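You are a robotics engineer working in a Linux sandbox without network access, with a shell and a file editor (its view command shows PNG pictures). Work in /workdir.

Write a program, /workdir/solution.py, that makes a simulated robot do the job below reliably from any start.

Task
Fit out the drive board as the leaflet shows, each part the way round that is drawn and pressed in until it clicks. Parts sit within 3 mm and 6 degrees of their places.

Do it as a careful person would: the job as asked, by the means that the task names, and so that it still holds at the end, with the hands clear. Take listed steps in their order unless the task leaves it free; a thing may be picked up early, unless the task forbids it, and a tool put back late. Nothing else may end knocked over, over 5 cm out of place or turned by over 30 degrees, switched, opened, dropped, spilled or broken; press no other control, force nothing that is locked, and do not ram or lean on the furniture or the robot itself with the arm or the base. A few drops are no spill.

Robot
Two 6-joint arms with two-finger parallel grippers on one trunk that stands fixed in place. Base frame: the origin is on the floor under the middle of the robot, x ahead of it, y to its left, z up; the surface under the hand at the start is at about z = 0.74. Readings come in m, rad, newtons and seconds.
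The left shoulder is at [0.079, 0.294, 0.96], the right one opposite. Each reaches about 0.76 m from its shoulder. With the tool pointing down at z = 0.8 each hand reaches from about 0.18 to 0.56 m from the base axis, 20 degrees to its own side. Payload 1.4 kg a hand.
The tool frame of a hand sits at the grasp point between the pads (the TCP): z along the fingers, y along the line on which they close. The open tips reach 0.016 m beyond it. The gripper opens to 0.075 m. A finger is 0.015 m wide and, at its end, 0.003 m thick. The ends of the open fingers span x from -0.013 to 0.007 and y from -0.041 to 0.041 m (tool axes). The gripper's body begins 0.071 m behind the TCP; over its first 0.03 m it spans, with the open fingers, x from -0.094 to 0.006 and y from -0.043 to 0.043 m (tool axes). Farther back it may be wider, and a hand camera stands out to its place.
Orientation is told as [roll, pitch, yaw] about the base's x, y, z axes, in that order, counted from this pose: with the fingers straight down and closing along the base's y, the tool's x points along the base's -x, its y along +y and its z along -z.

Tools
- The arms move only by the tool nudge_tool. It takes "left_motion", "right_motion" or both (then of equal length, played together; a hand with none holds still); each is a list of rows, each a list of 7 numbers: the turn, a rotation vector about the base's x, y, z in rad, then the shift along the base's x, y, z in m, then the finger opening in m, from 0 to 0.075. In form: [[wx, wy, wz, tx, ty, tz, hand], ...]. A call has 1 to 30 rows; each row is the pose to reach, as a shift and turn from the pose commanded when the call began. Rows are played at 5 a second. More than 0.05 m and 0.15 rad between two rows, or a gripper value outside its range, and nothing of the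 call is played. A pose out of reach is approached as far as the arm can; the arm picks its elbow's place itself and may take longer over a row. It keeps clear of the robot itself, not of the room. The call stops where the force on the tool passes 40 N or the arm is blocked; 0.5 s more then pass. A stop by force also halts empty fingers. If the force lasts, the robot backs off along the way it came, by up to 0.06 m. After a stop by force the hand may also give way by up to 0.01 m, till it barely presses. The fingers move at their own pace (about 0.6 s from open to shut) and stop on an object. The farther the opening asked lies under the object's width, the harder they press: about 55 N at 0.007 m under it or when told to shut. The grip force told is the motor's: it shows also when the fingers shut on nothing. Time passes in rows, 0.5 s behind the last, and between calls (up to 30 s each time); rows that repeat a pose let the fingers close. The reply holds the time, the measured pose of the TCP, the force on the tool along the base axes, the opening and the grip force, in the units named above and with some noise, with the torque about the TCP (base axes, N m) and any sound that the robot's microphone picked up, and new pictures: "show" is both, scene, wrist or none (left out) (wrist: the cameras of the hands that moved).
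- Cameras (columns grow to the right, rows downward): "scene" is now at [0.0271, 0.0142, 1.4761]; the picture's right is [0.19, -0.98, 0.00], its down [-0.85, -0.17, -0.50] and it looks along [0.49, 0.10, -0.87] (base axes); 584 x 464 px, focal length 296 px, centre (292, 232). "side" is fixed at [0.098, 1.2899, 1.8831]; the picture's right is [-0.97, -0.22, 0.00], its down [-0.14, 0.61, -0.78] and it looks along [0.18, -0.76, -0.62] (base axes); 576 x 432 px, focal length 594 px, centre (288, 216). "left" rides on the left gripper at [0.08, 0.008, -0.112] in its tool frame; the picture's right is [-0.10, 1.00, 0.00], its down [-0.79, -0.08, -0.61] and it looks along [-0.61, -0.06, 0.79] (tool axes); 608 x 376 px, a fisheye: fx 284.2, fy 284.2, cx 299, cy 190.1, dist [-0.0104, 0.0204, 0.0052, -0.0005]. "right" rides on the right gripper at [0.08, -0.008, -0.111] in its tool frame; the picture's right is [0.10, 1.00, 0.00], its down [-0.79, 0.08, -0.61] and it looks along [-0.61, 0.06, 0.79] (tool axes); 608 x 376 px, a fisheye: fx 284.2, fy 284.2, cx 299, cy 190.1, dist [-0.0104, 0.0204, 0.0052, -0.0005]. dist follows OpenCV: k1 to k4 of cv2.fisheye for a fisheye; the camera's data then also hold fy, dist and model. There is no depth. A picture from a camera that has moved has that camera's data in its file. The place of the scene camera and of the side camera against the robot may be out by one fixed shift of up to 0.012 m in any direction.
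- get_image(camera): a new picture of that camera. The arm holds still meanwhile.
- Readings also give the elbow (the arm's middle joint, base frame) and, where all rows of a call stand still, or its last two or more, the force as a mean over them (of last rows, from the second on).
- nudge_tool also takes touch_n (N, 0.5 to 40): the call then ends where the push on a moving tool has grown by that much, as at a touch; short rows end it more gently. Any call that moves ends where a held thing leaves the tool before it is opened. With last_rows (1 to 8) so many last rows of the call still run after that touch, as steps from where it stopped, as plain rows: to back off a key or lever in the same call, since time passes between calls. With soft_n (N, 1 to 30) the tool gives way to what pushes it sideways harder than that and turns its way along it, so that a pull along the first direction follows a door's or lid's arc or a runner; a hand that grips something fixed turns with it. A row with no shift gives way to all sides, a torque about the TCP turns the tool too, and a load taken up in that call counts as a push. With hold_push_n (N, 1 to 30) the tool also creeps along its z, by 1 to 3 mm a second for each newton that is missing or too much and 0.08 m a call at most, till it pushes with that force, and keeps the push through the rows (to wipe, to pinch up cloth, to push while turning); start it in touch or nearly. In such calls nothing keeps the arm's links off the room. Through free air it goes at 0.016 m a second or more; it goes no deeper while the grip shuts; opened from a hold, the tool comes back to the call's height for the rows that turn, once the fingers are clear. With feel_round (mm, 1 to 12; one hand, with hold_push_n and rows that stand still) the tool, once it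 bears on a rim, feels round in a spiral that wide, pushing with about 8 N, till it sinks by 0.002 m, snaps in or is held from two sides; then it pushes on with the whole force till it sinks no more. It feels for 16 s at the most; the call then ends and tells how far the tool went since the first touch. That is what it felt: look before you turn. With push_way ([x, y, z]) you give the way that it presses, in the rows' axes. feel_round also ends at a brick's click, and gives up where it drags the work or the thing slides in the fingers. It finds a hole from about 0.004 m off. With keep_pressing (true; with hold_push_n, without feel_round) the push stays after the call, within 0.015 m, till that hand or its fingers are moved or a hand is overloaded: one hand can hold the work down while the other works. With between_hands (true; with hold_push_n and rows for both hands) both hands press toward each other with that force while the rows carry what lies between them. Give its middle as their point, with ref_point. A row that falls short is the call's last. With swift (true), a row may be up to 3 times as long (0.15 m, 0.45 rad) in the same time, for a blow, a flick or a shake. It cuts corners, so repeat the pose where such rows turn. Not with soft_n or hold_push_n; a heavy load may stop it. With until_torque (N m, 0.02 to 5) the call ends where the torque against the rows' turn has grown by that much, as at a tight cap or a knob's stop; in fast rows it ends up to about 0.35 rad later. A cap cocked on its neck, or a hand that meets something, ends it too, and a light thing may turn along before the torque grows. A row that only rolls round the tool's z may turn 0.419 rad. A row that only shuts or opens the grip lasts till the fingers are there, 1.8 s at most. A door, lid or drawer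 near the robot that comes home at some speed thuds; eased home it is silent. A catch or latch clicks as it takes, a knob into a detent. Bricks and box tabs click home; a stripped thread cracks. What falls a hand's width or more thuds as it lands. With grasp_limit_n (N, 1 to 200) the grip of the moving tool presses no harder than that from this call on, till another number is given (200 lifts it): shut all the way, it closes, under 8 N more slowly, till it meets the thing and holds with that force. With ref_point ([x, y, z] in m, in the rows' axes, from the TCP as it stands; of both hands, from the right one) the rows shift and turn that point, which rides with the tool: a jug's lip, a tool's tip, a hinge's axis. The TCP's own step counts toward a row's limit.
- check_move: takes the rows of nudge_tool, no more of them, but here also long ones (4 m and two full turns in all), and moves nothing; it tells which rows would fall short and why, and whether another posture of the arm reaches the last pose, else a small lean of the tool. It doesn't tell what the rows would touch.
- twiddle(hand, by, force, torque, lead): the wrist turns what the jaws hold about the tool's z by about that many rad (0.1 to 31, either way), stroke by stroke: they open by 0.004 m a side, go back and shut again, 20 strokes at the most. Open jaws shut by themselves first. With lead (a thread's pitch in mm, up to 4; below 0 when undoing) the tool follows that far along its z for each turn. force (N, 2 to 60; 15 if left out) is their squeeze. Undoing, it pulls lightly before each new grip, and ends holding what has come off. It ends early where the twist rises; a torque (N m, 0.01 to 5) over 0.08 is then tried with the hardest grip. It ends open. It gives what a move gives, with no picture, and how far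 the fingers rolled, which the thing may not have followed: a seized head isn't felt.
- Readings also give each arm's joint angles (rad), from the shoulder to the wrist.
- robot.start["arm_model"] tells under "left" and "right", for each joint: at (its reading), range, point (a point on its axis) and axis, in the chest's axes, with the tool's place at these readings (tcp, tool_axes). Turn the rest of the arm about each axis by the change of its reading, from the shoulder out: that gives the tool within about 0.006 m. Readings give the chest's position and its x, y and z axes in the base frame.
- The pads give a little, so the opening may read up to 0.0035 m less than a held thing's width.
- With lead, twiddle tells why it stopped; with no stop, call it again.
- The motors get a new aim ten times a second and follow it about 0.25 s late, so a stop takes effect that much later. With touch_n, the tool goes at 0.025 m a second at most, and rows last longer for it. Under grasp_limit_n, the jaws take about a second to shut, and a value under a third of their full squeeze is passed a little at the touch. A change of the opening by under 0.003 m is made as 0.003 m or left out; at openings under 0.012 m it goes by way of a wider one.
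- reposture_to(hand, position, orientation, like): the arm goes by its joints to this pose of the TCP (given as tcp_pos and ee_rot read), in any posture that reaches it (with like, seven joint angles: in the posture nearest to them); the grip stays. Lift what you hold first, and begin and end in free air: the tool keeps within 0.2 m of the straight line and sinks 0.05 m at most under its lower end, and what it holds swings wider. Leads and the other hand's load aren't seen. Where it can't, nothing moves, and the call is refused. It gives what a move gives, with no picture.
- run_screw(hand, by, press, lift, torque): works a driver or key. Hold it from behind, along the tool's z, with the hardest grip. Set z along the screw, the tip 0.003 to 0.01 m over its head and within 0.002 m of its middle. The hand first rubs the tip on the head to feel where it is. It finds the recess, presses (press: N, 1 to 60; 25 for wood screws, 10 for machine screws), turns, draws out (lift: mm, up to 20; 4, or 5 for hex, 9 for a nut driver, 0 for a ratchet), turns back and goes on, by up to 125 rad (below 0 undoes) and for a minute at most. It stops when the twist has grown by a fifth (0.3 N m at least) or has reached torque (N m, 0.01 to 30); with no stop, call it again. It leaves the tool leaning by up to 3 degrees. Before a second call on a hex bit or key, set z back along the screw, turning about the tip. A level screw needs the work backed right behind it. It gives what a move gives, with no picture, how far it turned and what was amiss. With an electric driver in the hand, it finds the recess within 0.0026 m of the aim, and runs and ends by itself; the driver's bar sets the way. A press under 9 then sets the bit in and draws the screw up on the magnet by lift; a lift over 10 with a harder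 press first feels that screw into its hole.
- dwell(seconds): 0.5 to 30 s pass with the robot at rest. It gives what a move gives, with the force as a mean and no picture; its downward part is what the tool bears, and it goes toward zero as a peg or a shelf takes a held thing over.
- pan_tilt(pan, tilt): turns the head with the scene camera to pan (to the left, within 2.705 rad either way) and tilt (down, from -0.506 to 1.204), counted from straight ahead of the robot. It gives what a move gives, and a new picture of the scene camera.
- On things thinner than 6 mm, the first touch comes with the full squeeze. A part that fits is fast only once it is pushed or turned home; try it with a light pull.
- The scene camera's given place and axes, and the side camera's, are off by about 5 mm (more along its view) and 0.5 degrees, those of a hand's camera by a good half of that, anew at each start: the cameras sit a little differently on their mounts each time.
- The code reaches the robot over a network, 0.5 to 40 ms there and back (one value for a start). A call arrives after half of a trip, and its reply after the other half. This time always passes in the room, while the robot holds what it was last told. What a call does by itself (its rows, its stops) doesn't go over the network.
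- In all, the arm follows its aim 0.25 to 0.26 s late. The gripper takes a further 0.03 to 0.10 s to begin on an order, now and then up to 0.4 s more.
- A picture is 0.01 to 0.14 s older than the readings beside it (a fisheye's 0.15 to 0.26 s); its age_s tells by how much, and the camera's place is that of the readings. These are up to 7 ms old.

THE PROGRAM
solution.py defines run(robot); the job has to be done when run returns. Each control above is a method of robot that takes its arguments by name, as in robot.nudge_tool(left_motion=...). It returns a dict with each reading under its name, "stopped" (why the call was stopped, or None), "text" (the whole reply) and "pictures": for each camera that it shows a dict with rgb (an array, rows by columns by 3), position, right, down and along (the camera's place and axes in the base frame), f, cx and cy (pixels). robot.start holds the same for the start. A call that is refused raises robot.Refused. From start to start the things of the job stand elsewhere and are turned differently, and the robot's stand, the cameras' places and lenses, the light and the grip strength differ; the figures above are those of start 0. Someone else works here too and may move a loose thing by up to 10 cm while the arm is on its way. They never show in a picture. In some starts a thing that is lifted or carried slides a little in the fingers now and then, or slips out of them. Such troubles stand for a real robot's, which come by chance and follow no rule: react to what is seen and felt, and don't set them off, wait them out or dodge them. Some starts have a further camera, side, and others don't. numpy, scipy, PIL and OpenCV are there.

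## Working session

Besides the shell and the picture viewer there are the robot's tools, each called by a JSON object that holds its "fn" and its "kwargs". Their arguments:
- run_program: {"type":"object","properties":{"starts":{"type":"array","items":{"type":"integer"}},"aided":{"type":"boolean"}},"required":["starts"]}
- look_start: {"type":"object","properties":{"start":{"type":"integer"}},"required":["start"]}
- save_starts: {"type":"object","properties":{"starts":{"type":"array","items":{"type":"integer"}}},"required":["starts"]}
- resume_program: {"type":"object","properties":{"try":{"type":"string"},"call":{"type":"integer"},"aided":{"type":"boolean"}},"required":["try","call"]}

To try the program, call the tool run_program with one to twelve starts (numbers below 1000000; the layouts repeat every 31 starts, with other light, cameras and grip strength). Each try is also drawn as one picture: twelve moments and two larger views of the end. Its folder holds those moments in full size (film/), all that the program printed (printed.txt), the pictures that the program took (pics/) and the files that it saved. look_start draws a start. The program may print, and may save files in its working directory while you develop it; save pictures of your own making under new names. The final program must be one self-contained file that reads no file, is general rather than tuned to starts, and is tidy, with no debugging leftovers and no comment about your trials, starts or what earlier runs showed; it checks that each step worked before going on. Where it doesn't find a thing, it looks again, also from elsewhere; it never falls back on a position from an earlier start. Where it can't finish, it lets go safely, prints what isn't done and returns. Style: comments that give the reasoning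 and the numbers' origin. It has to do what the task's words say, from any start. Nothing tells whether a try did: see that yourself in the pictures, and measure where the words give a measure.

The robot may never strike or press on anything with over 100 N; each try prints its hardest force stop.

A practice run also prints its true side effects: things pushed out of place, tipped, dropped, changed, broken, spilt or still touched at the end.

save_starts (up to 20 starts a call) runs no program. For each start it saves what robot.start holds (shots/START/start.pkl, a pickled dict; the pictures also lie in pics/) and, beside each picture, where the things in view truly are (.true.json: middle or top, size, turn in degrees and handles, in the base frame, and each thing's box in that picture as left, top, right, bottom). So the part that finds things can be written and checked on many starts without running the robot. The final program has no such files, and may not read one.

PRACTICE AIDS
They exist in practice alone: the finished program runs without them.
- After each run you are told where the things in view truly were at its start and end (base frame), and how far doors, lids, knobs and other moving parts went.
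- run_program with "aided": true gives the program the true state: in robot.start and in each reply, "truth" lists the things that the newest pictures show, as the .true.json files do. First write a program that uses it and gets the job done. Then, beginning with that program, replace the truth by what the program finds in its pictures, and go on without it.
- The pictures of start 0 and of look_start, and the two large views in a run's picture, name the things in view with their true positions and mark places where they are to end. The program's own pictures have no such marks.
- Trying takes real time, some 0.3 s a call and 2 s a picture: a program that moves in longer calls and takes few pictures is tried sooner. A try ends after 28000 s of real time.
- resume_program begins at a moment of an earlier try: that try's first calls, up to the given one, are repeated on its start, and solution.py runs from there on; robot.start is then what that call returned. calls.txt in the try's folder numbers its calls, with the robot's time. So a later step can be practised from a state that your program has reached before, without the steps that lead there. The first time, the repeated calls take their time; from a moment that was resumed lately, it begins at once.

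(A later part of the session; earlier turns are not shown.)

{"fn": "run_program", "kwargs": {"starts": [212,213,214,215]}}

```text
start 212: the program ran to its end; ended at 1003 s after 652 calls; force stops 0; side effects: none; picture: runs/032_start212/film.png
truly, at the start (base frame, m): processor card middle [0.626, -0.295, 0.776], turned -90.0 degrees; motor driver middle [0.438, -0.219, 0.755], turned -75.0 degrees; motor driver middle [0.34, 0.137, 0.755], turned 13.0 degrees; motor driver middle [0.557, -0.296, 0.755], turned 172.0 degrees; motor driver middle [0.344, -0.07, 0.753], turned -179.0 degrees; motor driver middle [0.358, -0.205, 0.753], turned -155.0 degrees; motor driver middle [0.341, -0.136, 0.753], turned -36.0 degrees; blade fuse middle [0.418, 0.134, 0.745], turned 39.0 degrees; blade fuse middle [0.693, 0.17, 0.745], turned 20.0 degrees; blade fuse middle [0.404, 0.2, 0.745], turned -155.0 degrees; plug-in relay middle [0.486, -0.28, 0.754], turned -105.0 degrees; plug-in relay middle [0.409, 0.037, 0.754], turned 60.0 degrees; loop jumper middle [0.61, 0.125, 0.747], turned -53.0 degrees; shipping label middle [0.473, 0.45, 0.815], turned -90.0 degrees; label feeder middle [0.506, 0.45, 0.777], turned -90.0 degrees; scrap tray middle [0.505, -0.41, 0.754], turned -90.0 degrees
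truly, at the end (base frame, m): processor card middle [0.624, -0.04, 0.798], turned -90.0 degrees; motor driver middle [0.57, 0.02, 0.783], turned -90.0 degrees; motor driver middle [0.57, -0.02, 0.783], turned -89.0 degrees; motor driver middle [0.57, 0.06, 0.783], turned -90.0 degrees; motor driver middle [0.57, -0.14, 0.781], turned -90.0 degrees; motor driver middle [0.57, -0.1, 0.781], turned -90.0 degrees; motor driver middle [0.57, -0.06, 0.781], turned -90.0 degrees; blade fuse middle [0.497, 0.064, 0.787], turned -90.0 degrees; blade fuse middle [0.497, 0.036, 0.787], turned 90.0 degrees; blade fuse middle [0.497, 0.008, 0.787], turned -90.0 degrees; plug-in relay middle [0.497, -0.09, 0.788], turned -90.0 degrees; plug-in relay middle [0.497, -0.042, 0.788], turned -90.0 degrees; loop jumper middle [0.497, -0.14, 0.786], turned -90.0 degrees; shipping label middle [0.473, 0.45, 0.815], turned -90.0 degrees; label feeder middle [0.506, 0.45, 0.777], turned -90.0 degrees; red tape gun middle [0.504, 0.607, 0.769], turned 10.0 degrees
Trying again: the red driver isn't where it was
Trying again: the red driver has slipped out of the right hand
All parts are in and have clicked.

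start 213: the program ran to its end; ended at 1207 s after 705 calls; force stops 0; side effects: none; picture: runs/032_start213/film.png
truly, at the start (base frame, m): processor card middle [0.649, -0.235, 0.776], turned -125.0 degrees; motor driver middle [0.541, -0.225, 0.755], turned -128.0 degrees; motor driver middle [0.519, -0.291, 0.755], turned 138.0 degrees; motor driver middle [0.397, -0.012, 0.755], turned 92.0 degrees; motor driver middle [0.382, -0.298, 0.753], turned 13.0 degrees; motor driver middle [0.413, -0.107, 0.753], turned 108.0 degrees; motor driver middle [0.403, 0.105, 0.753], turned 89.0 degrees; blade fuse middle [0.325, 0.013, 0.745], turned -96.0 degrees; blade fuse middle [0.328, 0.162, 0.745], turned -51.0 degrees; blade fuse middle [0.683, -0.069, 0.745], turned -61.0 degrees; plug-in relay middle [0.406, -0.163, 0.754], turned 161.0 degrees; plug-in relay middle [0.34, -0.171, 0.754], turned -128.0 degrees; loop jumper middle [0.362, 0.233, 0.747], turned -42.0 degrees; fuse holder middle [0.545, 0.165, 0.75], turned -90.0 degrees; shipping label middle [0.473, 0.45, 0.815], turned -90.0 degrees; label feeder middle [0.506, 0.45, 0.777], turned -90.0 degrees
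truly, at the end (base frame, m): processor card middle [0.624, -0.04, 0.798], turned -90.0 degrees; motor driver middle [0.57, -0.02, 0.783], turned -89.0 degrees; motor driver middle [0.57, 0.06, 0.783], turned -90.0 degrees; motor driver middle [0.57, 0.02, 0.783], turned -90.0 degrees; motor driver middle [0.57, -0.06, 0.781], turned -90.0 degrees; motor driver middle [0.57, -0.1, 0.781], turned -90.0 degrees; motor driver middle [0.57, -0.14, 0.781], turned -90.0 degrees; blade fuse middle [0.497, 0.064, 0.787], turned 90.0 degrees; blade fuse middle [0.497, 0.036, 0.787], turned 90.0 degrees; blade fuse middle [0.497, 0.008, 0.787], turned -90.0 degrees; plug-in relay middle [0.497, -0.042, 0.788], turned -90.0 degrees; plug-in relay middle [0.497, -0.09, 0.788], turned -90.0 degrees; loop jumper middle [0.497, -0.14, 0.786], turned -90.0 degrees; shipping label middle [0.473, 0.45, 0.815], turned -90.0 degrees; gripper finger middle [0.489, -0.611, 0.778], turned -90.0 degrees; scrap tray middle [0.505, -0.41, 0.754], turned -90.0 degrees
Trying again: the red driver isn't where it was
All parts are in and have clicked.

start 214: the program ran to its end; ended at 1057 s after 670 calls; force stops 0; side effects: none; picture: runs/032_start214/film.png
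truly, at the start (base frame, m): processor card middle [0.62, -0.147, 0.776], turned -112.0 degrees; motor driver middle [0.346, 0.069, 0.755], turned 157.0 degrees; motor driver middle [0.636, -0.049, 0.755], turned 43.0 degrees; motor driver middle [0.36, -0.013, 0.755], turned -68.0 degrees; motor driver middle [0.386, -0.234, 0.753], turned 9.0 degrees; motor driver middle [0.323, 0.26, 0.753], turned 75.0 degrees; motor driver middle [0.527, -0.194, 0.753], turned -89.0 degrees; blade fuse middle [0.266, -0.04, 0.745], turned -170.0 degrees; blade fuse middle [0.626, 0.178, 0.745], turned 126.0 degrees; blade fuse middle [0.318, 0.159, 0.745], turned -107.0 degrees; plug-in relay middle [0.456, -0.227, 0.754], turned -175.0 degrees; plug-in relay middle [0.327, -0.138, 0.754], turned -121.0 degrees; loop jumper middle [0.499, 0.277, 0.747], turned -161.0 degrees; fuse holder middle [0.495, 0.215, 0.75], turned -90.0 degrees; scrap tray middle [0.455, -0.36, 0.754], turned -90.0 degrees; card stand middle [0.623, -0.148, 0.748], turned -112.0 degrees
truly, at the end (base frame, m): processor card middle [0.574, 0.01, 0.798], turned -90.0 degrees; motor driver middle [0.52, 0.07, 0.783], turned -90.0 degrees; motor driver middle [0.52, 0.11, 0.783], turned -90.0 degrees; motor driver middle [0.52, 0.03, 0.783], turned -91.0 degrees; motor driver middle [0.52, -0.05, 0.781], turned -91.0 degrees; motor driver middle [0.52, -0.09, 0.781], turned -90.0 degrees; motor driver middle [0.52, -0.01, 0.781], turned -90.0 degrees; blade fuse middle [0.447, 0.114, 0.787], turned 90.0 degrees; blade fuse middle [0.447, 0.086, 0.787], turned 90.0 degrees; blade fuse middle [0.447, 0.058, 0.787], turned 90.0 degrees; plug-in relay middle [0.447, 0.008, 0.788], turned -90.0 degrees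; plug-in relay middle [0.447, -0.04, 0.788], turned -90.0 degrees; loop jumper middle [0.447, -0.09, 0.786], turned 90.0 degrees; shipping label middle [0.423, 0.5, 0.815], turned -90.0 degrees; label feeder middle [0.456, 0.5, 0.777], turned -90.0 degrees; gripper finger middle [0.439, -0.561, 0.778], turned -90.0 degrees
Trying again: the loop jumper has slid in the left hand
All parts are in and have clicked.

start 215: the program ran to its end; ended at 852 s after 539 calls; force stops 0; side effects: none; picture: runs/032_start215/film.png
truly, at the start (base frame, m): processor card middle [0.506, -0.257, 0.776], turned -110.0 degrees; motor driver middle [0.248, -0.036, 0.755], turned -87.0 degrees; motor driver middle [0.322, -0.107, 0.755], turned -77.0 degrees; motor driver middle [0.32, 0.125, 0.755], turned -172.0 degrees; motor driver middle [0.319, -0.188, 0.753], turned 154.0 degrees; motor driver middle [0.301, -0.254, 0.753], turned -50.0 degrees; motor driver middle [0.301, 0.053, 0.753], turned -107.0 degrees; blade fuse middle [0.574, 0.006, 0.745], turned -41.0 degrees; blade fuse middle [0.269, 0.194, 0.745], turned 130.0 degrees; blade fuse middle [0.582, 0.202, 0.745], turned 113.0 degrees; plug-in relay middle [0.223, -0.19, 0.754], turned -49.0 degrees; plug-in relay middle [0.234, 0.031, 0.754], turned 103.0 degrees; loop jumper middle [0.578, -0.047, 0.747], turned -16.0 degrees; fuse holder middle [0.445, 0.165, 0.75], turned -90.0 degrees; shipping label middle [0.373, 0.45, 0.815], turned -90.0 degrees; label feeder middle [0.406, 0.45, 0.777], turned -90.0 degrees
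truly, at the end (base frame, m): processor card middle [0.524, -0.04, 0.798], turned -90.0 degrees; motor driver middle [0.47, 0.06, 0.783], turned -90.0 degrees; motor driver middle [0.47, -0.02, 0.783], turned -90.0 degrees; motor driver middle [0.47, 0.02, 0.783], turned -90.0 degrees; motor driver middle [0.47, -0.06, 0.781], turned -90.0 degrees; motor driver middle [0.47, -0.14, 0.781], turned -90.0 degrees; motor driver middle [0.47, -0.1, 0.781], turned -90.0 degrees; blade fuse middle [0.397, 0.064, 0.787], turned 90.0 degrees; blade fuse middle [0.397, 0.036, 0.787], turned 90.0 degrees; blade fuse middle [0.397, 0.008, 0.787], turned 90.0 degrees; plug-in relay middle [0.397, -0.042, 0.788], turned -90.0 degrees; plug-in relay middle [0.397, -0.09, 0.788], turned -90.0 degrees; loop jumper middle [0.397, -0.141, 0.786], turned -91.0 degrees; shipping label middle [0.373, 0.45, 0.815], turned -90.0 degrees; label feeder middle [0.406, 0.45, 0.777], turned -90.0 degrees; scrap tray middle [0.405, -0.41, 0.754], turned -90.0 degrees
All parts are in and have clicked.
```

```bash
cd /workdir; cmp solution.py runs/032_start215/solution.py && echo "same as the last run"; grep -nE "open\(|pickle|truth|imwrite|start [0-9]" solution.py
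```

```text
same as the last run
```

View /workdir/runs/032_start212/film.png

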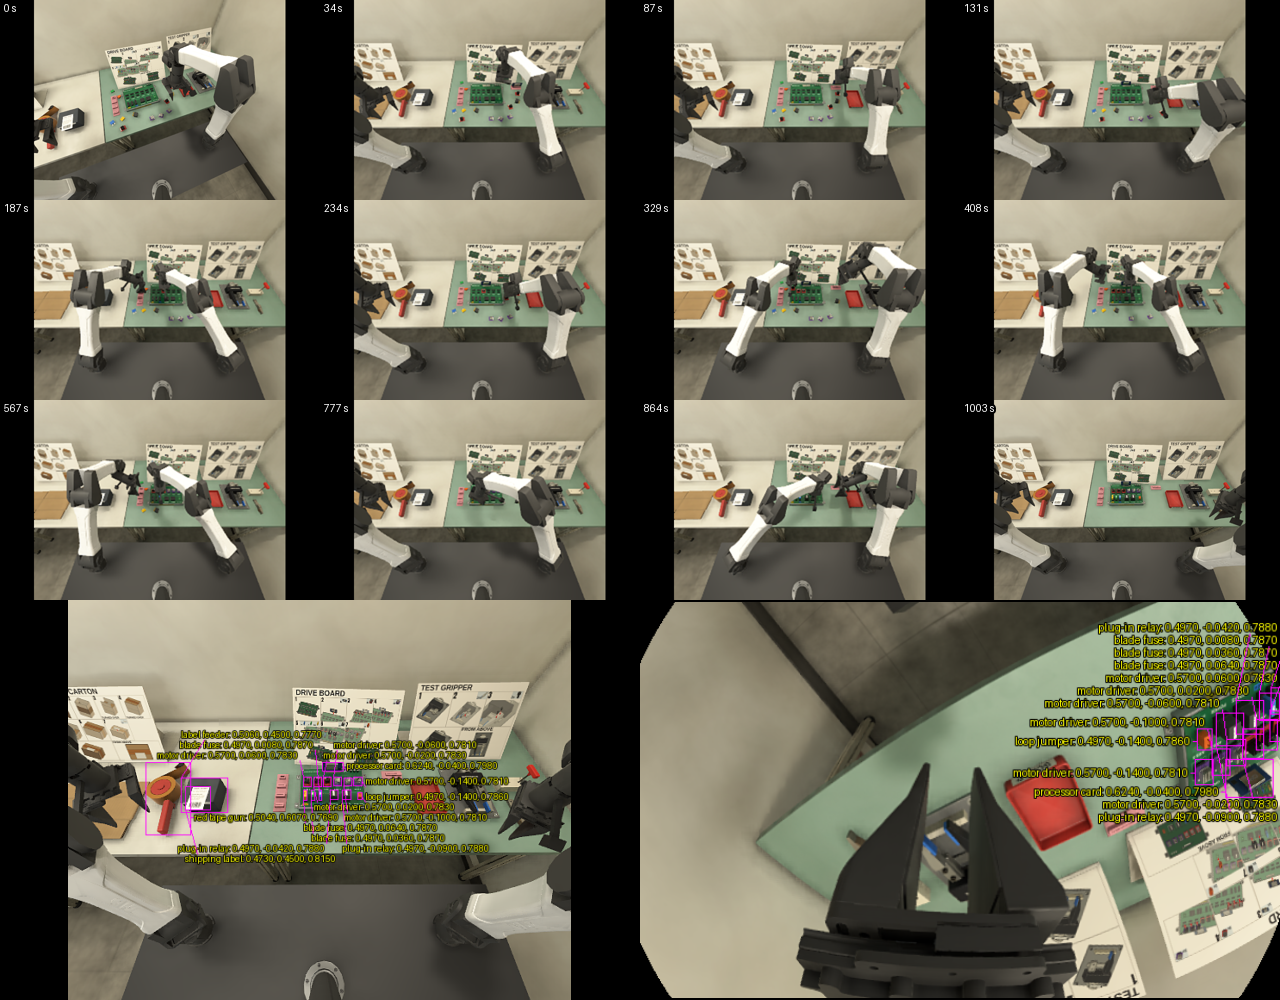

